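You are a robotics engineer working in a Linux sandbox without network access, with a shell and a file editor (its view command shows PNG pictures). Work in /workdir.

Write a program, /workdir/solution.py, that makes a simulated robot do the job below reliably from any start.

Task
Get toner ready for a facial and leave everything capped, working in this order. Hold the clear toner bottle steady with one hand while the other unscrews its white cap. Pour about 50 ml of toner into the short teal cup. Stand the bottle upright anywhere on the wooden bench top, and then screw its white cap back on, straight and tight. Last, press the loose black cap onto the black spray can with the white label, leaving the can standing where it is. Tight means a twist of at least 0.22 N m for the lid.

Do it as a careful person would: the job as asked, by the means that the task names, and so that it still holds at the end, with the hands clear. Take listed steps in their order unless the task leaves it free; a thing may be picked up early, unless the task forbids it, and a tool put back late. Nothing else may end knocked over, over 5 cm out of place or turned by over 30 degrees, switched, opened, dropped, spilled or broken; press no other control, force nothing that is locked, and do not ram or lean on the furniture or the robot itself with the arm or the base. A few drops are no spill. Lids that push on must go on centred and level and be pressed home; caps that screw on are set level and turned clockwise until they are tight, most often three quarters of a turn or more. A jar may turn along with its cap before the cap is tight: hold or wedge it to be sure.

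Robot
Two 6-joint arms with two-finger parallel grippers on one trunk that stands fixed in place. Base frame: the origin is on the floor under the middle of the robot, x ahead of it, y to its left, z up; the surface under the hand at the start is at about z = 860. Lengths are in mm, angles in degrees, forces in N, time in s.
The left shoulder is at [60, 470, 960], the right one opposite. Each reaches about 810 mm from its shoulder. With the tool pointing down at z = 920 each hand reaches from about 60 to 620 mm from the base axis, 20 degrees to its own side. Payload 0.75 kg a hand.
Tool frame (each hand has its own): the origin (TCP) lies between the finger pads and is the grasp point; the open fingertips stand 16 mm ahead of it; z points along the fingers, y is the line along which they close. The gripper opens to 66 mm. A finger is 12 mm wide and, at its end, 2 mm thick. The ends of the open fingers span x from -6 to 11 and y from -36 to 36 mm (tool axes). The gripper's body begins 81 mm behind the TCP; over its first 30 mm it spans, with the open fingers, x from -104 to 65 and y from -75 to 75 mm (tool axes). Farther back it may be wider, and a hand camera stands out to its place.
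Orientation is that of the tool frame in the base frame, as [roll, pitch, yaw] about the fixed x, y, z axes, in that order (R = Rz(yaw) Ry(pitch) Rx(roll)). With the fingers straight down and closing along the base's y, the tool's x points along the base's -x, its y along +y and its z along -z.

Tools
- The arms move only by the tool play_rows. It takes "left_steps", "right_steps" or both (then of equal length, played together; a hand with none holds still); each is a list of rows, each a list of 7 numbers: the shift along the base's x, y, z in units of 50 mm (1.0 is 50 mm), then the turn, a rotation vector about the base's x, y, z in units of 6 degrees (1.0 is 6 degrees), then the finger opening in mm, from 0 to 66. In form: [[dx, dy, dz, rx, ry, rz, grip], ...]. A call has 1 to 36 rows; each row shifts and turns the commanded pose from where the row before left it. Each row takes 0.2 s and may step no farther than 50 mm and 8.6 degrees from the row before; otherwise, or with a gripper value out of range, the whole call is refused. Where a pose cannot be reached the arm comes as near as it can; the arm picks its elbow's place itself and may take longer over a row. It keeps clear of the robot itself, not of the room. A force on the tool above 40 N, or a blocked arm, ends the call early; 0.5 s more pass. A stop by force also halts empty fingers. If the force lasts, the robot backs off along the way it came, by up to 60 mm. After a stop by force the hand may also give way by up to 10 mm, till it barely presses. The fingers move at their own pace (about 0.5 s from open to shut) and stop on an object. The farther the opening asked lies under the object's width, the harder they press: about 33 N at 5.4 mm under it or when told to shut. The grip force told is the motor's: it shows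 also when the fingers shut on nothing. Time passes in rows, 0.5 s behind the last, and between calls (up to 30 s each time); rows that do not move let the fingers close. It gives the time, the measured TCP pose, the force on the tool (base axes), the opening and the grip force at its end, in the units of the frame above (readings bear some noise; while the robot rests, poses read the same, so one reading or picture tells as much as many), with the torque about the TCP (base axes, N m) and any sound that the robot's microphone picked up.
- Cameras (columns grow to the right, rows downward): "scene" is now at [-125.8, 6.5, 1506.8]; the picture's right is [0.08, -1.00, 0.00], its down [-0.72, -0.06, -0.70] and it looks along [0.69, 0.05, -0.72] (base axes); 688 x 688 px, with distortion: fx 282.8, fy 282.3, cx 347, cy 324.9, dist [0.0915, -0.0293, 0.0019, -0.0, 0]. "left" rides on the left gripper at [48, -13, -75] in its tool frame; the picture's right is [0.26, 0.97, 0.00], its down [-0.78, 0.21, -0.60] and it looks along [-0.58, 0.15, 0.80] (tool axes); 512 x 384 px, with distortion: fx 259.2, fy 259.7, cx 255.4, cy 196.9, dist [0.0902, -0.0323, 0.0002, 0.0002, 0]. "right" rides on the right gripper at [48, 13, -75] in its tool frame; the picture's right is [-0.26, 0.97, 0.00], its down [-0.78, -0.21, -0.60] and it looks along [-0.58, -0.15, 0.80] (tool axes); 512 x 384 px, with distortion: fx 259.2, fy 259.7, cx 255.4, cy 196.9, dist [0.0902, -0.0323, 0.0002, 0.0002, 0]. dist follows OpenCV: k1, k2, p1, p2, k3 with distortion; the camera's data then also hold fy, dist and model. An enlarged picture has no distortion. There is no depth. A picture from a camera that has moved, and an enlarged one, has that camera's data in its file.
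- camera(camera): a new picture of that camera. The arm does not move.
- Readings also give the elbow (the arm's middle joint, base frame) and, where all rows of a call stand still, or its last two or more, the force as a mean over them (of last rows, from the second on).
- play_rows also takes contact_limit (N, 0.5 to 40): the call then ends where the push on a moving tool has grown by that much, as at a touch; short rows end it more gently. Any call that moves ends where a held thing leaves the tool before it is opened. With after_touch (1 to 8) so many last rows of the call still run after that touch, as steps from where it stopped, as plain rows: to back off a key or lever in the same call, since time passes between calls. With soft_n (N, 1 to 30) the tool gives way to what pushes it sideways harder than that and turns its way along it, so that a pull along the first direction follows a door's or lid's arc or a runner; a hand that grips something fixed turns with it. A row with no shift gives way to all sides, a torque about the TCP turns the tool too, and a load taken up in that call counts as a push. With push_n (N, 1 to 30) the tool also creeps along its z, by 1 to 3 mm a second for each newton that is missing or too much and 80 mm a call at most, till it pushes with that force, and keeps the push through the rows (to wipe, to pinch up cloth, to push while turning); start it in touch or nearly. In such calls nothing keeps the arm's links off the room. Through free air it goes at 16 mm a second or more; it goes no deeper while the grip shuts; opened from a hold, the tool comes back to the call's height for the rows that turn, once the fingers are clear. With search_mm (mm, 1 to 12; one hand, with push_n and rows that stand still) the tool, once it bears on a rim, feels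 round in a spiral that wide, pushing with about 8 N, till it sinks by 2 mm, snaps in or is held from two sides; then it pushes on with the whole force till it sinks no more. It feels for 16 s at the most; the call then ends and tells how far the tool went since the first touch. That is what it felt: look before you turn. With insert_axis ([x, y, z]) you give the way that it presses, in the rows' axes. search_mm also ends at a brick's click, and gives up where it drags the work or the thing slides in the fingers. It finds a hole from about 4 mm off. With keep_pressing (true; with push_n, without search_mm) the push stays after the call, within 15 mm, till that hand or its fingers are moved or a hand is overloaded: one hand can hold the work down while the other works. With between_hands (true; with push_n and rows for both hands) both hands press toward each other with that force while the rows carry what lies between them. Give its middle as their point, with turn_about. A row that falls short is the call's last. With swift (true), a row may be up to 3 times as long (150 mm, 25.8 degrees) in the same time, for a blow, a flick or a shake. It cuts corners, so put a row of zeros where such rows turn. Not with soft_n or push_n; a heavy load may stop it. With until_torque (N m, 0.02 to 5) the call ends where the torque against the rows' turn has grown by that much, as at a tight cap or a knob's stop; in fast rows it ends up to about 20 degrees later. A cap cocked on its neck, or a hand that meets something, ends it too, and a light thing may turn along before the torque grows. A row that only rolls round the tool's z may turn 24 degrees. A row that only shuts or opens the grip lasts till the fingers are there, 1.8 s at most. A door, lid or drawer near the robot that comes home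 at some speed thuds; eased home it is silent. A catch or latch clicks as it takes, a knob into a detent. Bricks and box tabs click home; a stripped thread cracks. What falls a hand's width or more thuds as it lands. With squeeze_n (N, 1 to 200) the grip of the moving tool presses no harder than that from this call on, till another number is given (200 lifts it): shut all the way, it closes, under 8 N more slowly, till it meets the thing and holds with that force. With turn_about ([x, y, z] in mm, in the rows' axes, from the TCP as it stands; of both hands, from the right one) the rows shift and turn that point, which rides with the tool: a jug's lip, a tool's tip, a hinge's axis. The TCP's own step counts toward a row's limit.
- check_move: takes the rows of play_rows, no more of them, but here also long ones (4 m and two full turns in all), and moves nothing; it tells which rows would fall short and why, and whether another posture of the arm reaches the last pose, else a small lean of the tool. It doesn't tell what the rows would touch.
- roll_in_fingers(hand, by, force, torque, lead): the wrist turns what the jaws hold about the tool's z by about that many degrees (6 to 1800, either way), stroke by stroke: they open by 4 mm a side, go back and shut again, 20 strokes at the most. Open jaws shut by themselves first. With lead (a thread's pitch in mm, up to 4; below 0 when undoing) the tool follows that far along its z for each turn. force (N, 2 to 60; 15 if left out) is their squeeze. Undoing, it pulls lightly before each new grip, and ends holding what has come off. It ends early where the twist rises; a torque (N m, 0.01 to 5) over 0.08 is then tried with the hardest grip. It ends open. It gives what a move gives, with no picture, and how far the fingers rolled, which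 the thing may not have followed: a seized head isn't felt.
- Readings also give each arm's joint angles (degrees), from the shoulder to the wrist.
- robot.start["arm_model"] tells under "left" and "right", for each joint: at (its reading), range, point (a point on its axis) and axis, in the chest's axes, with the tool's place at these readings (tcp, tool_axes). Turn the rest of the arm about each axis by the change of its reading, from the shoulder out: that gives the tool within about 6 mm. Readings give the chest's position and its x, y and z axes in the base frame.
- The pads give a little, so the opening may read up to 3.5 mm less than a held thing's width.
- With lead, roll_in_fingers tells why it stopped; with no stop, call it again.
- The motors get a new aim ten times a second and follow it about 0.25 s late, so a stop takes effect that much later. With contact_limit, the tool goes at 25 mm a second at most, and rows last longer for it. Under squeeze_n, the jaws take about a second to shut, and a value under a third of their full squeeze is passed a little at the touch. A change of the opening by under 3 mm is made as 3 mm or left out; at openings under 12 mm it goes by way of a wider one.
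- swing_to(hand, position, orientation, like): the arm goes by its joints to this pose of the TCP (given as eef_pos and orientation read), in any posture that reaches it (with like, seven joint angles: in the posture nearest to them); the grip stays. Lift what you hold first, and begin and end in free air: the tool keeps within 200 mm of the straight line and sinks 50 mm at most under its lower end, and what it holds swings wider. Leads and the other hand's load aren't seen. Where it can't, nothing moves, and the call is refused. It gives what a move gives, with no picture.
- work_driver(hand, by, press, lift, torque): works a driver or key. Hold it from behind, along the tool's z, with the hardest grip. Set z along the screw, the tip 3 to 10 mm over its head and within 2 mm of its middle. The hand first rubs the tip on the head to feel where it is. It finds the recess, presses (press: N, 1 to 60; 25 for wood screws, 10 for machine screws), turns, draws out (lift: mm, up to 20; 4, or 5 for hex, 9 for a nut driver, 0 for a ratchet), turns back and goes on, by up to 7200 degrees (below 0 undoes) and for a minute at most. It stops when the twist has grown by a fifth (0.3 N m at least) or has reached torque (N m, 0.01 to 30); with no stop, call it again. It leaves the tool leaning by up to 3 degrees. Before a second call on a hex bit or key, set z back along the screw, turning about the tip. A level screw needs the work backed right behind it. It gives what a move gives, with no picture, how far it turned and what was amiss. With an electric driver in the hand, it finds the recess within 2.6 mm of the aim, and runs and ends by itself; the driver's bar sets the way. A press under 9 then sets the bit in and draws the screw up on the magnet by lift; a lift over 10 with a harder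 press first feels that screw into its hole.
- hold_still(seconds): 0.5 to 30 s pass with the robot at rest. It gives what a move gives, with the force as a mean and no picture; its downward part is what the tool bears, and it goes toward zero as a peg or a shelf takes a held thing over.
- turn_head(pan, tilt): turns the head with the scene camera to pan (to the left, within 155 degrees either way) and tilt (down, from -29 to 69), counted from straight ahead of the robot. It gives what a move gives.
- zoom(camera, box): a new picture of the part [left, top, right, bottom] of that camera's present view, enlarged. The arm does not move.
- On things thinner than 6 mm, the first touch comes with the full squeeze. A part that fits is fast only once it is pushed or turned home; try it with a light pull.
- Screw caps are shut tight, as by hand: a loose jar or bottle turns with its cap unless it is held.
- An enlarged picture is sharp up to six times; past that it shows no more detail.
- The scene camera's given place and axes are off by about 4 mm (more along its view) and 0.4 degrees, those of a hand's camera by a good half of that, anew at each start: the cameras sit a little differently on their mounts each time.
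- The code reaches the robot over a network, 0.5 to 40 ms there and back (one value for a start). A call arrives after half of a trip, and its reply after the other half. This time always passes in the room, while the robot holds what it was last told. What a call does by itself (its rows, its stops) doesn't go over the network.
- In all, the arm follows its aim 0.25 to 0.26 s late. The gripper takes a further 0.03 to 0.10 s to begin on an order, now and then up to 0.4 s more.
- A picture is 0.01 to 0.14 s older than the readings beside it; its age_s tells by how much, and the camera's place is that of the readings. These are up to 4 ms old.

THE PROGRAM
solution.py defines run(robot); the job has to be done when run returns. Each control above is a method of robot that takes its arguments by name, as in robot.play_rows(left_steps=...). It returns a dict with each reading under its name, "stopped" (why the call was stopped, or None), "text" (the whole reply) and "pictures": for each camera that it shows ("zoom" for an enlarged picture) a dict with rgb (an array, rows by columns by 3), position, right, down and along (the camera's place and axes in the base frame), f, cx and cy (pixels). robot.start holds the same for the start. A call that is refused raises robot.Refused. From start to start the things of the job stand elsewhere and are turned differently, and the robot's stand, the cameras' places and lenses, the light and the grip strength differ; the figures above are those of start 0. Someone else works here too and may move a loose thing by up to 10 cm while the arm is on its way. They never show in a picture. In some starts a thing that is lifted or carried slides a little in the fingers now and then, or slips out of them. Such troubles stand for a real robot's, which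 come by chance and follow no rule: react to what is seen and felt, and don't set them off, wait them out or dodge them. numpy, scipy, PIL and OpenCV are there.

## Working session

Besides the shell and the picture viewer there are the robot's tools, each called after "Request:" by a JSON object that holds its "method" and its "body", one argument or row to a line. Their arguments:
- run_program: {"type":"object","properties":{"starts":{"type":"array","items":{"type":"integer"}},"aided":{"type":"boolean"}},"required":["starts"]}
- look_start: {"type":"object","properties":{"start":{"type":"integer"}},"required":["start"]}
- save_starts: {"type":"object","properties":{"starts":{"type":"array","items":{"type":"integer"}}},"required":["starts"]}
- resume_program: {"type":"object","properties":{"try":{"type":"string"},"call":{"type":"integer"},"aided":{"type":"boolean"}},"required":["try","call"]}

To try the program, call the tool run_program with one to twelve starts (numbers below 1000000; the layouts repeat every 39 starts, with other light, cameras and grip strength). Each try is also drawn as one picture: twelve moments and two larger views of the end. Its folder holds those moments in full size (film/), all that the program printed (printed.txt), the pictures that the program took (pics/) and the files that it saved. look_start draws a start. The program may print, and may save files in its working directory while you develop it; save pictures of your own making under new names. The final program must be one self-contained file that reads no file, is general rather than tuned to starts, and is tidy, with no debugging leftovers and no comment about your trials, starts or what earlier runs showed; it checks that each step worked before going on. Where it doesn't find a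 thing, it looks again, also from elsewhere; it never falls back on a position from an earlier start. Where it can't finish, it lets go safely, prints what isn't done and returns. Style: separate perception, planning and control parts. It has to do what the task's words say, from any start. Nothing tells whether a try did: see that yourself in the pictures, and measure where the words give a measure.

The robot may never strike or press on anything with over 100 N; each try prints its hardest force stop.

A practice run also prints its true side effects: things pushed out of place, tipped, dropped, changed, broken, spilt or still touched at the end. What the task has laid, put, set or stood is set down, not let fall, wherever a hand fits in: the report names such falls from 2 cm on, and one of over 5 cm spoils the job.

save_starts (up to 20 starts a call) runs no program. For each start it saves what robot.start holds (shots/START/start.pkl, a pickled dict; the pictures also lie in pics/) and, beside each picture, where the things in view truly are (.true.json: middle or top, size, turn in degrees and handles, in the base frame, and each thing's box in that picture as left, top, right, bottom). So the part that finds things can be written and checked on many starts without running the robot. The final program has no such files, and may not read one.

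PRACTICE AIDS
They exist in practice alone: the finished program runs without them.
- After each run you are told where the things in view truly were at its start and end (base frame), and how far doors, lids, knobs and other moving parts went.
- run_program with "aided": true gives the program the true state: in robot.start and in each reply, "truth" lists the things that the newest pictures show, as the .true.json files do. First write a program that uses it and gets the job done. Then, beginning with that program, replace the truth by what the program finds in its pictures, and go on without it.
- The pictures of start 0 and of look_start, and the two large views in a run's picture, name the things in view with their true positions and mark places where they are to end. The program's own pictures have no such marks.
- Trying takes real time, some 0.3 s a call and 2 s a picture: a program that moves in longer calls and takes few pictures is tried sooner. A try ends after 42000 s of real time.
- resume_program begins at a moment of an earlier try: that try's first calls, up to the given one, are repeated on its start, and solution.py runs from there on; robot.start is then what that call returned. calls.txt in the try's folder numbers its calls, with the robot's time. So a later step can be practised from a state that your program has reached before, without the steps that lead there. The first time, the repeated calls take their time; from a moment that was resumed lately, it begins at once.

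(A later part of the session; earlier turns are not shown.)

```bash
cd /workdir/dev; wc -l src/*; cat src/h_job.py
```

```text
   296 src/a_geom.py
   196 src/b_bench.py
   201 src/c_shapes.py
   112 src/d_find.py
   171 src/d_world.py
   412 src/e_plan.py
   179 src/f_rig.py
   212 src/g_hands.py
   316 src/h_job.py
    83 src/z_dbg.py
  2178 total
# ======================================================================================
# The job
# ======================================================================================

class Job(Hands):
    """The steps of the job. Each can be begun again with everything standing on the bench."""

    WANTED_ML = 50.0
    STROKE, LEAD = 150.0, 0.012  # degrees that a stroke turns the cap, and mm that it rises for each
    LEAST_TURN = 190.0  # degrees that a straight cap turns at the least before it is tight
    TIGHT, WRIST_FRICTION = 0.28, 0.06  # N m

    def __init__(self, robot):
        super().__init__(robot)
        self.bottle, self.poured = BOTTLE, 0.0

    # ---- the bottle and its cap

    def steady_bottle(self):
        """Has the left hand hold the bottle as it stands where the right hand can work on it."""
        shape, planner = self.bottle, self.planner
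        if self.steadies("left"):
            return
        for _ in range(3):
            if not self.world.loads["left"]:
                self.refresh(shape)
                if planner.steadying(shape):
                    self.take(shape, lambda: planner.steadying(shape))
                    self.rig.relax("left")
                    self.rig.lean("left", 5)
                    return
                self.lift(self.take(shape, lambda: planner.take("left", shape, (10, 20, 30, 40))))
            self.set_down("left", planner.work_spot)
        raise Trouble("the bottle does not stay within the right hand's reach")

    def sight(self, shape, seat):
        """The pose of a part at this height on the steadied bottle, or None if it isn't there."""
        return self.eyes.look_at_part(shape, standing(self.world.held_pose("left").p, seat), (BOTTLE, OPEN_BOTTLE))

    def reach_for_lid(self, wound):
        """Brings the right fingers around the cap on the steadied bottle, the wrist wound up by so much."""
        lid = self.sight(LID, LID_SEAT)
        neck = (lid or self.world.held_pose("left")).p
        way = self.approach(lambda: plan_of(self.planner.turning(neck, self.world.body("left"), wound)))
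        self.rig.grip("right", GRASPS[LID].opening)
        self.rig.move("right", way.tool, mm=6, within=0.8)
        return way.tool

    def wind_back(self, tool):
        """Lets go of the cap and turns the wrist back to `tool` for another stroke."""
        rig, joints = self.rig, self.rig.joints("right")
        rig.grip("right", 40)
        rig.roll("right", joints[5] - rig.arms["right"].solve(tool, joints, margin=0.0)[5], rate=22)
        rig.settle("right", tool, 0.8)

    def lid_comes_off(self):
        rig = self.rig
        tools = {hand: rig.pose(hand) for hand in HANDS}
        rig.move("right", tools["right"].shifted(20 * UP), mm=3)
        rises = {hand: rig.pose(hand).p[2] - tools[hand].p[2] for hand in HANDS}
        if rises["left"] < 4 and rises["right"] > 15 and self.grips("right", LID):
            return True
        rig.move("right", tools["right"], mm=3)
        return False

    def unscrew(self):
        rig, world = self.rig, self.world
        tool = self.reach_for_lid(self.STROKE / 2)
        for stroke in range(8):
            if stroke:
                self.wind_back(tool.shifted(min(stroke, 2) * self.STROKE * self.LEAD * UP))
            self.close("right", LID)
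            rig.roll("right", self.STROKE, rise=self.STROKE * self.LEAD)
            if stroke >= 2 and self.lid_comes_off():
                self.bottle = OPEN_BOTTLE
                world.loads = {"left": Load(OPEN_BOTTLE, world.loads["left"].grip), "right": nominal_load(LID, 90)}
                return self.lift("right", 20)
        raise Trouble("the white cap does not come off")

    def uncap(self):
        if self.bottle is BOTTLE:
            self.steady_bottle()
            self.unscrew()
            self.set_down("right", lambda: self.planner.put_aside("right"))
            self.stand_back("right")

    # ---- the pour

    def aim_pour(self):
        """Brings the bottle beside the cup and the right camera where it looks in; gives the plan of the pour."""
        for _ in range(3):
            plan = self.approach(self.planner.pour, CUP)
            lookout = self.planner.watch(plan)
            if lookout is None:
                raise Trouble("the right camera cannot look into the cup")
            self.travel("right", lookout)
            if not self.refresh(CUP):
                self.watched_cup = plan.cup
                return plan
            self.stand_back("right")
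        raise Trouble("the cup keeps moving")

    def tip(self, plan, start, end, rate):
        tilts = np.linspace(start, end, 1 + int(np.ceil(abs(end - start) / rate)))[1:]
        self.rig.follow("left", [plan.tool(tilt) for tilt in tilts])

    def measure(self, plan):
        """Millilitres in the cup; 0 if the level doesn't show."""
        seen = self.eyes.volume("right", self.watched_cup)
        if seen is None or np.linalg.norm((seen[1].p - plan.cup.p)[:2]) > 12:
            raise Trouble("the cup is no longer under the bottle")
        volume, self.watched_cup = seen
        return volume

    def run_toner(self, plan, tilt):
        """Tips the bottle on from `tilt` for a slow stream, and upright as the cup gets its measure; gives the last tilt."""
        history = []
        try:
            while tilt < Pour.TILTS[-1]:
                volume = self.measure(plan)
                if volume > 0:
                    history.append((self.rig.reading["t"], volume))
                elif history and history[-1][1] > 20:
                    break
                flow = np.polyfit(*np.transpose(history[-3:]), 1)[0] if len(history) > 1 else 3.0 * (volume > self.poured + 2)
                missing = self.WANTED_ML - volume
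                if missing < 0.5 + 1.1 * flow:
                    break
                step = np.clip(0.35 * (np.clip(missing / 4, 1.2, 3.0) - flow), -1.0, 1.0)
                self.rig.follow("left", [plan.tool(tilt + step)])
                tilt += step
            return tilt
        finally:
            if self.grips("left", OPEN_BOTTLE):
                self.tip(plan, tilt, 50, 6)
                self.tip(plan, 50, 0, 4)

    def pour(self):
        if self.poured > self.WANTED_ML - 4:
            return
        if self.world.loads["left"] is None:
            self.take(OPEN_BOTTLE, lambda: self.planner.take("left", OPEN_BOTTLE, (10, 20)))
        self.lift("left")
        plan, tilt = self.aim_pour(), 58
        for _ in range(6):
            volume = self.measure(plan) or self.measure(plan)
            if volume < self.poured - 8:
                raise Trouble("the toner's level is lost from view")
            self.poured = volume
            if volume > self.WANTED_ML - 4:
                return self.stand_back("right")
            for start, end in ((0, 35), (35, tilt)):
                self.check_hold("left", ("scene", "right"))
                plan.fit_to(self.world.loads["left"])
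                self.tip(plan, start, end, 3)
            tilt = self.run_toner(plan, tilt) - 5
        raise Trouble("not enough toner comes out of the bottle")

    # ---- closing the bottle

    def lid_over(self, neck, height, azimuth):
        return holding(self.world.loads["right"], neck.p, height, azimuth)

    def lower_lid(self, neck, azimuth):
        """Lowers the held cap from just above the neck; tells whether it has slid down over it."""
        rig = self.rig
        for aim, enough in ((MOUTH - 6, MOUTH - 3), (LID_SEAT + 1, LID_SEAT + 7)):
            rig.move("right", self.lid_over(neck, aim, azimuth), mm=2)
            for _ in range(2):
                if self.lid_height() > enough:
                    rig.lean("right", 1.5)
            if self.lid_height() > enough:
                return False
        return True

    def lid_height(self):
        return self.world.held_pose("right").p[2] - BENCH_Z

    def seat_lid(self):
        """Sets the held cap over the neck, by eye, and a little to one side if it lands on the rim."""
        rig, world = self.rig, self.world
        neck = self.sight(COLLAR, COLLAR_SEAT) or world.held_pose("left")
        azimuth = self.approach(lambda: self.planner.lid_azimuth(neck.p)).tool.azimuth
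        self.check_hold("right", ("scene", "right"))
        for aside in 1.8 * np.array([(0, 0, 0), (0, 0, 0), (1, 0, 0), (-1, 0, 0), (0, 1, 0), (0, -1, 0)]):
            rig.move("right", self.lid_over(neck, MOUTH + 6, azimuth), mm=5, within=0.8)
            neck = self.sight(COLLAR, COLLAR_SEAT) or neck
            self.eyes.check_grip("right", spread=(2, 2, 0.5, 1, 1))
            rig.move("right", self.lid_over(neck.shifted(aside), MOUTH + 3, azimuth), mm=3, within=0.5)
            if self.lower_lid(neck.shifted(aside), azimuth):
                return
        raise Trouble("the white cap does not go onto the neck")

    def tighten(self, tool):
        """Turns the cap clockwise until it resists enough or the bottle turns along; gives the angle that took."""
        rig, twists, turned = self.rig, [], 0.0
        for _ in range(6):
            self.close("right", LID)
            end, step = turned + self.STROKE, 6.0
            while turned < end:
                rig.roll("right", -step, rise=-step * self.LEAD, rate=5)
                turned += step
                twists.append(rig.twist("right") - self.WRIST_FRICTION)
                if min(twists[-2:]) > self.TIGHT and len(twists) > 1 or np.sum(np.array(twists[-12:]) > 0.8 * self.TIGHT) > 9:
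                    return turned
                step = 12.0 if twists[-1] < 0.05 else 3.0
            self.wind_back(tool)
        raise Trouble("the white cap does not get tight")

    def start_lid(self):
        """Sets the cap on the neck and gives it a first stroke; gives the tool pose for the next one."""
        rig, world = self.rig, self.world
        self.lift(self.take(LID, lambda: self.planner.take("right", LID, (90,))))
        self.seat_lid()
        grip = world.loads["right"].grip
        self.bottle, world.loads = BOTTLE, {"left": Load(BOTTLE, world.loads["left"].grip), "right": None}
        rig.roll("right", -self.STROKE, rise=-self.STROKE * self.LEAD, rate=8, about=grip)
        tool = lid_tool(rig.arms["right"], (rig.pose("right") @ grip).p, -self.STROKE / 2)
        self.wind_back(tool)
        return tool

    def recap(self):
        """Screws the cap on. One that may sit askew, or that binds after too short a turn, is first taken off again."""
        self.uncap()
        self.steady_bottle()
        if self.tighten(self.start_lid()) < self.LEAST_TURN - self.STROKE:
            raise Trouble("the white cap sits askew")
        self.rig.relax("right")

    # ---- the can

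    def fetch_cap(self):
        """Takes the black cap, by way of a handier spot if no hand can bring it to the can in one go; gives the hand."""
        planner = self.planner
        self.refresh(CAN)
        self.refresh(CAP)
        if planner.take_cap() is None:
            hand = self.take(CAP, lambda: planner.take_cap(for_can=False))
            self.lift(hand)
            self.set_down(hand, lambda: planner.put_aside(hand, near=on_bench([380, self.world.places[CAN].p[1]])))
            self.let_go()
        hand = self.take(CAP, planner.take_cap)
        self.lift(hand)
        return hand

    def aim_cap(self, hand, azimuth):
        """Holds the black cap over the can; gives the point to aim at so that, by eye, it is centred."""
        can = self.world.places[CAN].p
        self.rig.move(hand, holding(self.world.loads[hand], can, CAP_HOVER, azimuth), mm=6, within=1.0)
        self.check_hold(hand)
        held = self.world.held_pose(hand)
        rim = self.eyes.look_at_part(CAP_RIM, held, (CAP,), (3, 3, 0.3, 0.3, 0.3))
        return can + held.p - rim.p if rim and rim.gap_to(held)[0] < 6 else can

    def press_cap(self, hand):
        """Presses the held cap down harder and harder; tells whether it has snapped home."""
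        rig = self.rig
        with suppress(Stopped):
            for _ in range(18):
                if "snap" in rig.sounds or np.linalg.norm(rig.force(hand)) > 35:
                    break
                rig.lean(hand, 2.5)
            rig.relax(hand)
        return "snap" in rig.sounds

    def fit_cap(self, hand):
        """Sets the black cap on the can and presses it home, a little to one side if it doesn't catch."""
        rig, world = self.rig, self.world
        azimuth = self.approach(lambda: self.planner.cap_over_can(hand), CAN).tool.azimuth
        aim, rig.sounds = self.aim_cap(hand, azimuth), ""
        for aside in ((0, 0), (2.5, 0), (-2.5, 0), (1.2, 2.2), (1.2, -2.2), (-1.2, 2.2), (-1.2, -2.2), (5, 0)):
            rig.move(hand, holding(world.loads[hand], aim[:2] + aside, CAP_REST + 4, azimuth), mm=4, within=0.6)
            rig.move(hand, holding(world.loads[hand], aim[:2] + aside, CAP_REST, azimuth), mm=2)
            if world.held_pose(hand).p[2] > BENCH_Z + CAP_REST + 6:
                break
            if self.press_cap(hand):
                world.places[CAPPED_CAN] = world.places.pop(CAN)
                return self.release(hand, GRASPS[CAP].opening)
            self.lift(hand, 4)
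        self.lift(hand, CAP_HOVER - CAP_REST)
        raise Trouble("the black cap does not snap onto the can")

    def cap_can(self):
        if CAPPED_CAN not in self.world.places:
            self.let_go()
            self.fit_cap(self.fetch_cap())
        self.let_go()
        self.refresh(CAPPED_CAN)

    # ---- all of it

    def attempt(self, step, tries=4):
        """Does a step, and after a mishap clears the hands and begins it again; tells whether it got done."""
        for count in range(tries):
            try:
                if count:
                    self.let_go()
                step()
                return True
            except Exception as trouble:
                print(f"{step.__name__}: {trouble}")
        return False

    def do(self):
        steps = [(self.survey, "finding the things"), (self.uncap, "unscrewing the white cap"), (self.pour, "pouring the toner"),
                 (self.recap, "screwing the white cap back on"), (self.cap_can, "pressing the black cap onto the can")]
        for index, (step, _) in enumerate(steps):
            if not self.attempt(step):
                self.attempt(self.let_go, tries=2)
                print("Not done: " + "; ".join(name for _, name in steps[index:]) + ".")
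                return
        print(f"Done: about {self.poured:.0f} ml of toner are in the cup, and bottle and can are capped.")


def run(robot):
    Job(robot).do()
```

```bash
cd /workdir/dev; cat src/f_rig.py src/g_hands.py
```

```text
# ======================================================================================
# Control: motions and pictures in true coordinates
# ======================================================================================

ROW_UNITS = np.repeat([50.0, 6.0], 3)
ROWS_PER_CALL = 36


def pose_read(reading, hand):
    axes = Rotation.from_euler("xyz", reading[hand + "_orientation"], degrees=True).as_matrix()
    return Pose(np.array(reading[hand + "_eef_pos"]), axes)


class Rig:
    """The robot with its calibration applied."""

    def __init__(self, robot):
        self.robot, self.reading = robot, robot.start
        self.arms = {hand: Arm(robot.start, hand) for hand in HANDS}
        self.calibration = Calibration(self.arms)
        self.opening = dict.fromkeys(HANDS, OPEN)
        self.command = {hand: self.read_pose(hand) for hand in HANDS}
        self.pictures = robot.start["pictures"]
        self.mounts = {hand: self.read_pose(hand).inverse() @ View(self.pictures[hand]).given for hand in HANDS}
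        self.sounds = ""

    # ---- readings

    def joints(self, hand):
        return np.array(self.reading[hand + "_joint angles"])[Arm.JOINTS]

    def fine_joints(self, hand):
        return self.arms[hand].unread(self.read_pose(hand), self.joints(hand))

    def read_pose(self, hand):
        return pose_read(self.reading, hand)

    def pose(self, hand):
        return self.arms[hand].correction(self.joints(hand)) @ self.read_pose(hand)

    def width(self, hand):
        return self.reading[hand + "_grip_width"]

    def force(self, hand):
        return np.array(self.reading[hand + "_contact_force"])

    def twist(self, hand):
        """The torque that resists a clockwise turn of the hand."""
        return -np.dot(self.reading[hand + "_torque"], self.read_pose(hand).axis)

    # ---- motions

    def call(self, control, **arguments):
        reply = getattr(self.robot, control)(**arguments)
        self.sounds += "".join(line for line in reply["text"].splitlines() if line.startswith("heard"))
        if "left_eef_pos" in reply:
            self.reading = reply
        return reply

    def wait(self, seconds):
        self.call("hold_still", seconds=seconds)

    def play(self, hand, poses):
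        """Commands poses, as the robot reads them, a row each."""
        for first in range(0, len(poses), ROWS_PER_CALL):
            way = [self.command[hand], *poses[first:first + ROWS_PER_CALL]]
            rows = [[*(a.step_to(b) / ROW_UNITS).tolist(), self.opening[hand]] for a, b in zip(way, way[1:])]
            reply = self.call("play_rows", **{hand + "_steps": rows})
            if reply["stopped"] or "out of reach" in reply["text"]:
                self.command[hand] = self.read_pose(hand)
                raise Stopped(f"the {hand} arm stopped: {reply['stopped'] or 'out of reach'}")
            self.command[hand] = way[-1]

    def lead(self, hand):
        """The joints, and by how much their commands lead them."""
        q = self.fine_joints(hand)
        return q, self.arms[hand].unread(self.command[hand], q) - q

    def play_joints(self, hand, path, nudge=False):
        """Plays a path of joint readings, each command leading its joint by the drag that it will meet."""
        arm, poses = self.arms[hand], [self.command[hand]]
        start, lead = self.lead(hand)
        for before, q in zip([start, *path], path):
            low, high = arm.drag(q)
            if nudge:
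                lead = np.clip(lead + 0.7 * (q - before), low - 0.6, high + 0.6)
            else:
                lead = np.clip(lead + 6 * (q - before), low, high)
            poses += poses[-1].line_to(arm.read_pose(q + lead), 45, 8)
        self.play(hand, poses[1:])

    def swing(self, hand, q):
        pose = self.arms[hand].read_pose(q)
        reply = self.call("swing_to", hand=hand, position=pose.p.tolist(), like=np.insert(q, 2, 0.0).tolist(),
                          orientation=Rotation.from_matrix(pose.R).as_euler("xyz", degrees=True).tolist())
        self.command[hand] = self.read_pose(hand) if reply["stopped"] else pose
        if reply["stopped"]:
            raise Stopped(f"the {hand} arm stopped: {reply['stopped']}")

    def glide(self, hand, way, pace):
        """Goes through free air by these joint readings, at up to `pace` degrees a row."""
        start, goal = self.joints(hand), way[-1]
        if start[4] * goal[4] < 0:
            try:
                return self.swing(hand, goal)
            except self.robot.Refused:  # rows get past the straight wrist only while it is not rolled
                way = [start * [1, 1, 1, 0, 1, 0], goal * [1, 1, 1, 0, 1, 0], goal]
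        self.play_joints(hand, [q for a, b in zip([start, *way], way) for q in joint_line(a, b, pace)])
        if np.abs(self.joints(hand) - goal).max() > 1.5:  # the robot's aim is not the one kept here: set it anew
            self.swing(hand, goal)

    def follow(self, hand, poses):
        path = self.arms[hand].trace(poses, self.joints(hand), margin=0.0)
        if path is None:
            raise Trouble(f"the {hand} arm cannot follow its path")
        self.play_joints(hand, path)

    def move(self, hand, goal, mm=12.0, within=None):
        """Straight move at up to `mm` a row; with `within` the rest error is then worked off."""
        self.follow(hand, self.pose(hand).line_to(goal, mm))
        if within:
            self.settle(hand, goal, within)

    def settle(self, hand, goal, within):
        """Nudges the hand till it is `within` mm of the goal sideways, and about twice that in height."""
        for _ in range(8):
            path = self.arms[hand].trace([goal], self.joints(hand), jump=8, margin=0.0)
            if path is None or np.linalg.norm(self.pose(hand).step_to(goal) * [1, 1, 0.4, 0.5, 0.5, 0.5]) < within:
                return
            self.play_joints(hand, path, nudge=True)

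    def roll(self, hand, angle, rise=0.0, rate=12.0, about=Pose(np.zeros(3), about_y(180))):
        """Turns the hand anticlockwise about the z axis of `about` (tool's frame), rising along it."""
        count = int(np.ceil(abs(angle) / rate))
        self.play(hand, [self.command[hand] @ about @ Pose(rise * k * UP, about_z(angle * k)) @ about.inverse()
                         for k in np.arange(1, count + 1) / count])

    def lean(self, hand, newtons):
        """Presses down harder by so much."""
        arm, (q, lead) = self.arms[hand], self.lead(hand)
        self.play(hand, self.command[hand].line_to(arm.read_pose(q + lead + arm.give(q, -newtons * UP)), 3, 1))

    def relax(self, hand):
        """Takes the pressure off: commands the hand to stay where it is."""
        arm, (q, lead) = self.arms[hand], self.lead(hand)
        self.play(hand, self.command[hand].line_to(arm.read_pose(q + np.mean(arm.drag(q), 0)), 5, 1))

    def grip(self, hand, opening):
        if opening != self.opening[hand]:
            self.opening[hand] = float(opening)
            self.play(hand, [self.command[hand]] * 3)

    # ---- pictures

    def _view(self, camera, picture):
        if camera == "scene":
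            return self.calibration.scene_view(picture)
        return self.calibration.hand_view(camera, self.joints(camera), picture)

    def picture(self, camera):
        return self._view(camera, self.call("camera", camera=camera)["pictures"][camera])

    def lens(self, camera):
        """What the camera would see now, without taking a picture."""
        view = self._view(camera, self.pictures[camera])
        if camera == "scene":
            return view
        return view.at(self.arms[camera].camera_pose(self.joints(camera), self.read_pose(camera) @ self.mounts[camera]))

    def zoom(self, camera, point, radius):
        """An enlarged picture of a ball in space."""
        lens = self.lens(camera)
        pixels = lens.project(point + radius * np.r_[lens.pose.R.T[:2], -lens.pose.R.T[:2]])
        half = lens.size / 2 * np.clip(np.max(np.ptp(pixels, axis=0) / lens.size), 1 / 6, 1)
        middle = np.clip((pixels.min(0) + pixels.max(0)) / 2, half, lens.size - half)
        box = np.clip(np.r_[middle - half, middle + half], 0, np.r_[lens.size, lens.size])
        return self._view(camera, self.call("zoom", camera=camera, box=box.tolist())["pictures"]["zoom"])


# ======================================================================================
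# Control: finding, taking and setting down
# ======================================================================================

class Hands:
    """Handles the things on the bench, and keeps the world in step with what it does."""

    PARKED = np.array([-28.0, -29, 100, 0, 109, -28])
    # Outlooks of the left hand, mirrored for the right one: x, y, z, turn from straight out, pitch and roll.
    OUTLOOKS = [(200, 590, 1150, -28, 90, 0), (400, 480, 1130, 0, 80, 0), (330, 330, 1090, 0, 90, -60),
                (300, 60, 1090, 0, 90, 0), (420, 160, 1090, 0, 80, 90), (330, 40, 1090, 0, 80, -90),
                (400, 60, 1130, 20, 25, 100), (330, 180, 1130, -25, 20, -120), (440, 300, 1110, -20, 45, 120)]

    def __init__(self, robot):
        self.rig = Rig(robot)
        self.world = World(self.rig)
        self.eyes, self.planner = Eyes(self.rig, self.world), Planner(self.rig, self.world)
        self.out_of_sight = set()

    # ---- looking about

    def outlooks(self, hand):
        arm = self.rig.arms[hand]
        for x, y, z, aside, pitch, roll in self.OUTLOOKS:
            point = np.array([x, y * arm.side, z])
            axes = tool_axes(self.planner.radial(hand, point) + aside * arm.side, pitch, roll * arm.side)
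            q = arm.solve(Pose(point, axes), np.array([45, 0, 100, 0, 60 if pitch > 40 else -30, roll]))
            if q is not None:
                yield q

    def survey(self):
        """Calibrates arms and cameras against the bench, and finds the things of the job and the clutter."""
        rig, calibration, shots = self.rig, self.rig.calibration, []
        for hand in HANDS:
            rig.swing(hand, self.PARKED)
        tiles = self.eyes.tiles()
        calibration.grain_map = GrainMap(tiles)
        for hand in HANDS:
            for q in self.outlooks(hand):
                try:
                    rig.swing(hand, q)
                except rig.robot.Refused:
                    continue
                rig.wait(0.5)
                shots.append((hand, rig.joints(hand), rig.picture(hand).picture))
                calibration.add(*shots[-1])
            rig.swing(hand, self.PARKED)
            if calibration.count(hand) < 3:
                raise Trouble(f"the {hand} camera could not be matched to the bench")
        tiles = [calibration.scene_view(tile.picture) for tile in tiles]
        self.world.clutter = Clutter(tiles + [calibration.hand_view(*shot) for shot in shots])
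        for shape in (BOTTLE, CUP, CAN, CAP):
            self.note(shape, self.eyes.search(shape, tiles, Eyes.TILES))
        self.world.clutter.settle(self.world.places)

    def note(self, shape, guess):
        """Takes a close look at a likely place of a thing; tells whether it is there."""
        pose = guess and self.eyes.look(shape, guess)
        if pose:
            self.world.places[shape] = pose
            self.out_of_sight.discard(shape)
        return bool(pose)

    def find(self, shape):
        """Looks for a thing near its last place, then all over with the arms out of the way."""
        last = self.world.places.get(shape)
        if last and self.note(shape, self.eyes.search_around(shape, last.p)):
            return True
        for hand in HANDS:
            self.stand_back(hand)
        return self.note(shape, last) or self.note(shape, self.eyes.search(shape, self.eyes.tiles(), Eyes.TILES))

    def find_by_hand(self, shape):
        for hand in HANDS:
            if not self.world.loads[hand]:
                for q in self.outlooks(hand):
                    self.travel(hand, q, lowest=200)
                    view = self.rig.picture(hand)
                    centre = meet_level(view.pose.p, view.pose.axis, BENCH_Z)
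                    if view.pose.axis[2] < -0.5 and self.note(shape, self.eyes.search(shape, [view], [centre], 200)):
                        self.stand_back(hand)
                        return True
                self.stand_back(hand)
        return False

    def refresh(self, target=None):
        """Checks that things are where they were, the target closely, and finds those that aren't.

        Tells whether any has moved. If none has, the arms end where they began.
        """
        places, lasts = self.world.places, dict(self.world.places)
        joints = {hand: self.rig.joints(hand) for hand in HANDS}
        for shape in self.eyes.doubtful(self.out_of_sight | {target}):
            if not (self.note(shape, lasts[shape]) or self.find(shape)):
                self.out_of_sight.add(shape)
        if target and not (self.note(target, lasts.get(target)) or self.find(target) or self.find_by_hand(target)):
            raise Trouble(f"the {target.name} is not to be found")
        if target and target not in lasts:
            self.world.clutter.settle({target: places[target]})
            return True
        if any(last.gap_to(places[shape])[0] > (5 if shape is target else 8) for shape, last in lasts.items()):
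            return True
        for hand in HANDS:
            self.travel(hand, joints[hand])
        return False

    # ---- moving

    def travel(self, hand, goal, lowest=40):
        if np.abs(goal - self.rig.joints(hand)).max() < 1.5:
            return
        for start, *way in self.planner.route(hand, goal, lowest):
            if np.abs(way[-1] - start).max() > 0.3:
                self.rig.glide(hand, way, 3.5 if self.world.loads[hand] or min(start[2], way[-1][2]) < 60 else 6.0)

    def stand_back(self, hand):
        """Takes an arm out of the scene camera's way, unless it is steadying something."""
        if not self.world.loads[hand]:
            self.travel(hand, self.PARKED, lowest=200)
        elif not self.steadies(hand):
            self.travel(hand, self.planner.swung_out(hand))

    def steadies(self, hand):
        return bool(self.world.loads[hand]) and self.world.held_pose(hand).p[2] < BENCH_Z + 6

    def approach(self, plan, target=None):
        """Takes a hand to the beginning of a plan, and plans anew if things have moved meanwhile."""
        hidden = target in self.world.places and not self.eyes.shows(target)
        self.refresh(None if hidden else target)
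        for _ in range(5):
            way = plan()
            if way is None:
                raise Trouble(f"there is no room to get at {'the ' + target.name if target else 'a free spot'}")
            self.travel(way.hand, way.joints)
            if not self.refresh(target):
                return way
        raise Trouble("things keep moving")

    # ---- taking and setting down

    def close(self, hand, shape):
        self.rig.grip(hand, SHUT)
        if not self.grips(hand, shape):
            raise Trouble(f"the {hand} hand has missed the {shape.name}")

    def grips(self, hand, shape):
        return abs(self.rig.width(hand) - GRASPS[shape].width) < 3.5

    def take(self, shape, plan):
        """Closes a hand on a standing thing; gives that hand."""
        rig, grasp = self.rig, GRASPS[shape]
        way = self.approach(plan, shape)
        hand, place = way.hand, self.world.places[shape]
        rig.grip(hand, grasp.opening)
        rig.move(hand, Pose(place.apply([0, 0, grasp.height]), way.tool.R), mm=10, within=1.0)
        self.close(hand, shape)
        tool = rig.pose(hand)
        grip = tool.inverse() @ Pose(self.world.places.pop(shape).p, about_z(tool.azimuth) @ place.R)
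        self.world.loads[hand] = Load(shape, Pose(grip.p * [1, 0, 1], grip.R))
        return hand

    def lift(self, hand, height=LIFT):
        self.rig.move(hand, self.rig.pose(hand).shifted(height * UP), mm=8)
        self.check_hold(hand)

    def check_hold(self, hand, cameras=("scene",)):
        shape = self.world.loads[hand].shape
        if not self.grips(hand, shape):
            raise Trouble(f"the {shape.name} has left the {hand} hand")
        if shape is not CAP:  # black between black fingers, it doesn't show well enough
            self.eyes.check_grip(hand, cameras)

    def set_down(self, hand, plan):
        """Stands the held thing on the bench and draws the hand back."""
        way = self.approach(plan)
        spot = (way.tool @ self.world.loads[hand].grip).p
        self.check_hold(hand)
        self.rig.move(hand, holding(self.world.loads[hand], spot, -1.5, way.tool.azimuth), mm=4)
        shape = self.world.loads[hand].shape
        self.leave(hand)
        self.refresh(shape)

    def release(self, hand, opening=OPEN):
        """Opens the hand and draws it back along its fingers."""
        self.world.loads[hand] = None
        self.rig.grip(hand, opening)
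        tool, joints = self.rig.pose(hand), self.rig.joints(hand)
        for distance in (80, 60, 45, 25) if tool.axis[2] > -0.95 else (45, 25):
            path = self.rig.arms[hand].trace(tool.line_to(backed(tool, distance)), joints, jump=20)
            if path and path[-1][2] > LEAST_ELBOW - 3:
                return self.rig.move(hand, backed(tool, distance))

    def leave(self, hand):
        """Leaves the held thing where it is, under the hand."""
        shape = self.world.loads[hand].shape
        self.world.places[shape] = standing(self.world.held_pose(hand).p)
        self.release(hand, GRASPS[shape].opening)

    def let_go(self):
        """Sets down whatever is held, and takes both hands clear."""
        for hand in ("right", "left"):
            load = self.world.loads[hand]
            if load and self.grips(hand, load.shape) and not self.steadies(hand):
                self.set_down(hand, lambda: self.planner.put_aside(hand))
            elif load:
                self.leave(hand)
            elif self.planner.clearance([self.world.body(hand)], others=[self.world.body(OTHER[hand])]) < 12:
                self.release(hand, max(self.rig.opening[hand], min(self.rig.width(hand) + 18, OPEN)))
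            self.stand_back(hand)
            self.rig.grip(hand, OPEN)
```

```bash
cd /workdir/dev; cat src/d_world.py src/d_find.py
```

```text
# ======================================================================================
# Perception: what is where
# ======================================================================================

# A held thing: its shape, and its pose in the tool's frame.
Load = namedtuple("Load", "shape grip")


def box_skin(box):
    lines = [np.linspace(low, high, 2 + int((high - low) / 19)) for low, high in box]
    points = np.stack(np.meshgrid(*lines), -1).reshape(-1, 3)
    return points[np.isclose(points[..., None], box).any((1, 2))]


class Body:
    """The room that an arm takes up at given joints."""

    # Finger rail, motor, bracket and camera, in the tool's frame.
    BOXES = np.array([(-28, 28, -76, 76, -98, -72), (-38, 32, -27, 27, -140, -75), (-112, -35, -25, 25, -140, -95),
                      (30, 65, -25, 25, -92, -70)], float).reshape(-1, 3, 2)
    SKIN = np.concatenate([box_skin(box) for box in BOXES])

    def __init__(self, arm, q, width, load=None):
        self.tool, self.width, self.load = arm.true_pose(q), width, load
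        _, elbow, wrist = arm.chain(q + arm.error[:6])
        self.links = [(arm.shoulder, elbow, 45.0), (elbow, wrist, 40.0), (wrist, self.tool.apply([0, 0, -150]), 38.0)]

    @staticmethod
    def finger_size(back):
        """Half the breadth, and the thickness, of a finger this far behind its tip."""
        return 8.5 + 0.3 * back, 3.0 + 0.34 * back

    def balls(self):
        """Middles and radii of balls that cover hand and arm, without the fingers."""
        middles = [self.tool.apply(self.SKIN)] + [np.linspace(a, b, 9) for a, b, _ in self.links]
        return np.concatenate(middles), np.r_[np.zeros(len(self.SKIN)), np.repeat([r for _, _, r in self.links], 9)]

    @classmethod
    def tips(cls, width, load):
        """Points on the fingers and on what they hold, in the tool's frame."""
        back, across, outer, side = (a.ravel() for a in np.meshgrid([0, 15, 32, 50, 70], [-1, 0, 1], [0, 1], [-1, 1]))
        breadth, thickness = cls.finger_size(back)
        fingers = np.c_[2 + across * breadth, side * (width / 2 + outer * thickness), 16 - back]
        return np.r_[fingers, load.grip.apply(load.shape.skin)] if load else fingers

    def distance(self, points, ignored=()):
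        local = self.tool.inverse().apply(points)
        back, aside = 16 - local[..., 2], np.abs(local[..., 1]) - self.width / 2
        breadth, thickness = self.finger_size(np.clip(back, 0, 88))
        parts = [box_distance(np.stack([np.abs(local[..., 0] - 2) - breadth, np.maximum(-aside, aside - thickness),
                                        np.maximum(-back, back - 88)], -1))]
        parts += [box_distance(np.maximum(box[:, 0] - local, local - box[:, 1])) for box in self.BOXES]
        for a, b, radius in self.links:
            along = np.clip((points - a) @ (b - a) / ((b - a) @ (b - a)), 0, 1)
            parts.append(np.linalg.norm(points - a - along[..., None] * (b - a), axis=-1) - radius)
        if self.load and self.load.shape not in ignored:
            parts.append(self.load.shape.distance(self.load.grip.inverse().apply(local)))
        return np.min(parts, 0)


class World:
    """What is known of the things on the bench and in the hands."""

    def __init__(self, rig):
        self.rig = rig
        self.places = {}
        self.loads = dict.fromkeys(HANDS)
        self.clutter = None

    def body(self, hand):
        return Body(self.rig.arms[hand], self.rig.joints(hand), self.rig.width(hand), self.loads[hand])

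    def held_pose(self, hand):
        return self.rig.pose(hand) @ self.loads[hand].grip

    def distance(self, points, ignored=()):
        """How far points are from the known things on the bench."""
        return np.min([np.full(points.shape[:-1], 1e3)] + [shape.distance(place.inverse().apply(points))
                                                          for shape, place in self.places.items() if shape not in ignored], 0)

    def hider(self, ignored=(), bodies=None):
        """A test for points that lie inside the arms or the known things."""
        bodies = [self.body(hand) for hand in HANDS] if bodies is None else bodies
        return lambda points: np.min([self.distance(points, ignored)] + [body.distance(points, ignored) for body in bodies], 0) < 1


def visible_share(shape, pose, view, hidden):
    points = pose.apply(shape.outline(pose.inverse().apply(view.pose.p))[0])[::3]
    return np.mean(view.inside(view.project(points), 6) & ~hidden(sight_lines(points, view.pose.p)).any(1))


class Eyes:
    """Takes pictures, without moving the arms, and keeps the world up to date."""

    TILES = [(x, y) for x in (340, 560) for y in (-260, 0, 260, 480)]
    SLIDE = (2.5, 0.7, 6, 1, 5)  # a held thing hardly shifts or tips toward a finger

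    def __init__(self, rig, world):
        self.rig, self.world = rig, world

    def tiles(self):
        return [self.rig.zoom("scene", on_bench(tile), 150) for tile in self.TILES]

    def close_up(self, camera, shape, pose):
        return self.rig.zoom(camera, pose.apply([0, 0, shape.height / 2]), np.hypot(shape.height / 2, shape.radius) + 14)

    def shows(self, shape):
        """Whether a thing's last place is in plain view of the scene camera."""
        return visible_share(shape, self.world.places[shape], self.rig.lens("scene"), self.world.hider((shape,))) > 0.45

    def look(self, shape, guess):
        """The pose of a thing that stands near a guess, by the first camera that shows it; None if none does."""
        hidden = self.world.hider((shape,))
        for camera in ("scene", *HANDS):
            if visible_share(shape, guess, self.rig.lens(camera), hidden) > 0.3:
                view = self.close_up(camera, shape, guess)
                fit = best_fit(shape, guess, in_depth(view, guess), [EdgeFinder(view, hidden)], reaches=(8, 4, 2, 1))
                if fit.support > 0.68 and fit.share > 0.25:
                    return fit.pose
        return None

    def look_at_part(self, shape, guess, wholes, spread=(6, 6, 0.5, 0.7, 0.7)):
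        """The pose of a part that sits on one of the `wholes`, or None if the scene camera doesn't show it there."""
        view, hidden = self.close_up("scene", shape, guess), self.world.hider((shape, *wholes))
        fit = fit_shape(shape, guess, [EdgeFinder(view, hidden)], spread, reaches=(8, 4, 2, 1))
        return fit.pose if fit.support > 0.6 and fit.share > 0.25 else None

    def search(self, shape, views, centres, radius=145):
        """The likeliest pose of a shape in these views, or None."""
        hidden = self.world.hider((shape,))
        fits = [search_shape(shape, view, centre, radius, hidden) for view, centre in zip(views, centres)]
        fits = [fit for fit in fits if fit and self.world.distance(fit.pose.apply([0, 0, shape.height / 2]), (shape,)) > 8]
        return max(fits, key=lambda fit: fit.support * min(fit.share, 0.7)).pose if fits else None

    def search_around(self, shape, point):
        return self.search(shape, [self.rig.zoom("scene", on_bench(point, shape.height / 2), 190)], [point])

    def doubtful(self, skipped):
        """The things on the bench that are in plain view of the scene camera, but not where they were."""
        places = {shape: place for shape, place in self.world.places.items() if shape not in skipped and self.shows(shape)}
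        if not places:
            return []
        middles = np.array([place.apply([0, 0, shape.height / 2]) for shape, place in places.items()])
        centre = (middles.min(0) + middles.max(0)) / 2
        view = self.rig.zoom("scene", centre, np.linalg.norm(middles - centre, axis=1).max() + 90)
        fits = {shape: fit_shape(shape, place, [EdgeFinder(view, self.world.hider((shape,)))], FIXED, reaches=(4, 2, 1.5))
                for shape, place in places.items()}
        return [shape for shape, fit in fits.items() if fit.support < 0.6 or fit.pose.gap_to(places[shape])[0] > 5]

    def check_grip(self, hand, cameras=("scene",), spread=SLIDE, slides=(-10, -20)):
        """Measures anew how the held thing sits in the fingers; tells whether it was seen."""
        shape, grip = self.world.loads[hand]
        tool, hidden = self.rig.pose(hand), self.world.hider((shape,))
        finders = [EdgeFinder(self.close_up(camera, shape, tool @ grip), hidden) for camera in cameras
                   if visible_share(shape, tool @ grip, self.rig.lens(camera), hidden) > 0.2]
        fit = best_fit(shape, grip, [slide * grip.axis for slide in slides if abs(slide) < shape.height / 3], finders,
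                       spread=spread, reaches=(10, 5, 2.5, 1.5, 1), carriers=[tool] * len(finders))
        if fit.support > 0.5:
            self.world.loads[hand] = Load(shape, fit.pose)
        return fit.support > 0.5

    def volume(self, camera, cup):
        """Millilitres in the cup (0 if no liquid shows) and its pose in this view; None if it has gone."""
        view = self.close_up(camera, CUP, cup)
        fit = fit_shape(CUP, cup, [EdgeFinder(view, self.world.hider((CUP,)))], (8, 8, 3, 0.3, 0.3))
        if fit.support < 0.5:
            return None
        level, contrast = read_level(view, fit.pose)
        return cup_volume(level) if contrast > 0.38 else 0.0, fit.pose


def colour_match(shape, view, colour, attitude, places):
    """For each place, how well the picture's colours suit the shape standing or lying there."""
    eye = attitude.shifted(places.mean(0)).inverse().apply(view.pose.p)
    rim, _, outward, _ = shape.outline(eye)
    beside = (rim + 5 * unit(outward))[::max(1, len(rim) // 24)]
    total = 0
    for band in shape.bands:
        spread = np.array([0.08, 0.14, 0.25]) + 0.17 * np.abs(band.colour)
        likeness = np.exp(-0.5 * (((colour - band.colour) / spread) ** 2).sum(-1)).astype(np.float32)
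        face = shape.wall(np.linspace(band.low, band.high, 3), heading(eye) + np.array([-45, -15, 15, 45]))
        if band.high > shape.height - 4 and eye[2] > shape.height:
            face = np.r_[face, shape.wall([shape.height], np.arange(0, 360, 45)) * [0.7, 0.7, 1]]
        around = beside[np.abs(beside[:, 2] - np.clip(beside[:, 2], band.low, band.high)) < 12]
        for points, weight in ((face, 1.0), (around, -0.6)):
            if len(points):
                total = total + weight * view.sample(places[:, None] + attitude.apply(points), likeness)[0].mean(1)
    return total / len(shape.bands)


def search_shape(shape, view, centre, radius, hidden=None, attitudes=(standing((0, 0)),)):
    """The best fit of a shape on the bench within `radius` of `centre`, or None if it isn't seen there."""
    colour = log_colour(view.rgb)
    wood = wood_colour(colour)
    if wood is None:
        return None
    colour -= wood
    x, y = np.meshgrid(*[np.arange(-radius, radius + 1, 4.0)] * 2)
    places = np.c_[x.ravel() + centre[0], y.ravel() + centre[1], 0 * x.ravel()]
    peaks = []
    for attitude in attitudes:
        match = colour_match(shape, view, colour, attitude, places).reshape(x.shape)
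        for k in np.flatnonzero((match == ndimage.maximum_filter(match, 7)) & (match > 0.3)):
            peaks.append((match.flat[k], attitude, places[k]))
    finder, best, best_worth = EdgeFinder(view, hidden), None, 0.0
    for _, attitude, place in sorted(peaks, key=lambda peak: -peak[0])[:4]:
        spread = STANDING if abs(attitude.axis[2]) > 0.9 else LOOSE
        guess = attitude.shifted(place)
        fit = best_fit(shape, guess, in_depth(view, guess), [finder], spread=spread, reaches=(8, 4, 2, 1.2))
        if fit.support > 0.74 and fit.share > 0.45:
            match = colour_match(shape, view, colour, fit.pose, np.zeros((1, 3)))[0]
            if match > 0.3 and match * fit.support > best_worth:
                best, best_worth = fit, match * fit.support
    return best


class Clutter:
    """Where things of unknown shape may be: the space that no view has seen through to bare wood."""

    CORNER, CELL, CELLS = np.array([200.0, -440.0, BENCH_Z + 5]), 8.0, (72, 145, 20)

    def __init__(self, views):
        self.points = self.CORNER + self.CELL * np.moveaxis(np.indices(self.CELLS), 0, -1)
        flat = self.points.reshape(self.CELLS[0], -1, 3)
        solid = np.ones(flat.shape[:2], bool)
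        for view in views:
            wood, inside = view.sample(flat, cv2.erode(wood_mask(view.rgb).astype(np.uint8), square(3)) * np.uint8(255))
            rays = unit(flat - view.pose.p)
            solid &= ~((wood > 200) & inside & (rays[..., 2] < -0.35) & (rays @ view.pose.axis > 0.5))
        self.solid = solid.reshape(self.CELLS)
        self.front = self.points[np.argmax(self.solid[:, :, 0].mean(1) < 0.5), 0, 0, 0]
        self.solid[self.points[..., 0] < self.front + 30] = False
        self.field = None

    def settle(self, known):
        """Takes out the known things (shape: pose) and what rests on nothing, and measures distances."""
        for shape, pose in known.items():
            self.solid[np.linalg.norm((self.points - pose.p)[..., :2], axis=-1) < shape.radius + 16] = False
        labels, _ = ndimage.label(self.solid)
        ground = cv2.morphologyEx(self.solid[:, :, 0].astype(np.uint8), cv2.MORPH_OPEN, square(2)) > 0
        self.solid &= np.isin(labels, labels[:, :, 0][ground])
        self.field = self.CELL * ndimage.distance_transform_edt(np.pad(~self.solid, ((0, 0), (0, 0), (0, 14)), constant_values=True))

    def distance(self, points):
        cells = (points.reshape(-1, 3) - self.CORNER).T / self.CELL
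        within = ndimage.map_coordinates(self.field, cells, order=1, mode="nearest").reshape(points.shape[:-1])
        return within + np.maximum(self.CORNER[0] - points[..., 0], 0)


def cup_inner_radius(height):
    return 27.0 + 0.095 * (height - CUP_FLOOR)


def cup_volume(level):
    """Millilitres in the cup at a level above the bench."""
    low, high = cup_inner_radius(CUP_FLOOR), cup_inner_radius(level)
    return max(0.0, np.pi * (level - CUP_FLOOR) * (low * low + low * high + high * high) / 3000)


def far_wall(cup, eye, levels):
    """Points on the cup's inner wall across from the eye, a row for each level, and which show over the rim."""
    eye = cup.inverse().apply(eye)
    z, angle = np.meshgrid(levels, np.radians(heading(-eye) + np.linspace(-50, 50, 41)), indexing="ij")
    points = np.stack([cup_inner_radius(z) * np.cos(angle), cup_inner_radius(z) * np.sin(angle), z], -1)
    at_rim = meet_level(eye, points - eye, CUP.height)
    return cup.apply(points), np.hypot(at_rim[..., 0], at_rim[..., 1]) < cup_inner_radius(CUP.height) - 2


def read_level(view, cup):
    """The level at which the teal inner wall gives way to grey liquid, and the contrast of that edge."""
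    levels = np.arange(0, 62, 0.1)
    points, shown = far_wall(cup, view.pose.p, levels)
    redness = view.sample(points, log_colour(view.rgb)[..., 0])[0]

    def contrast(gap):
        return [np.median(step[ok]) if ok.sum() > 8 else 0.0 for step, ok in zip(redness[:-gap] - redness[gap:], shown)]

    coarse = np.r_[np.zeros(15), contrast(30), np.zeros(15)]
    fine = np.r_[np.zeros(7), contrast(14), np.zeros(7)]
    best = int(np.argmax(coarse + fine))
    return levels[best], max(coarse[best], fine[best])
```

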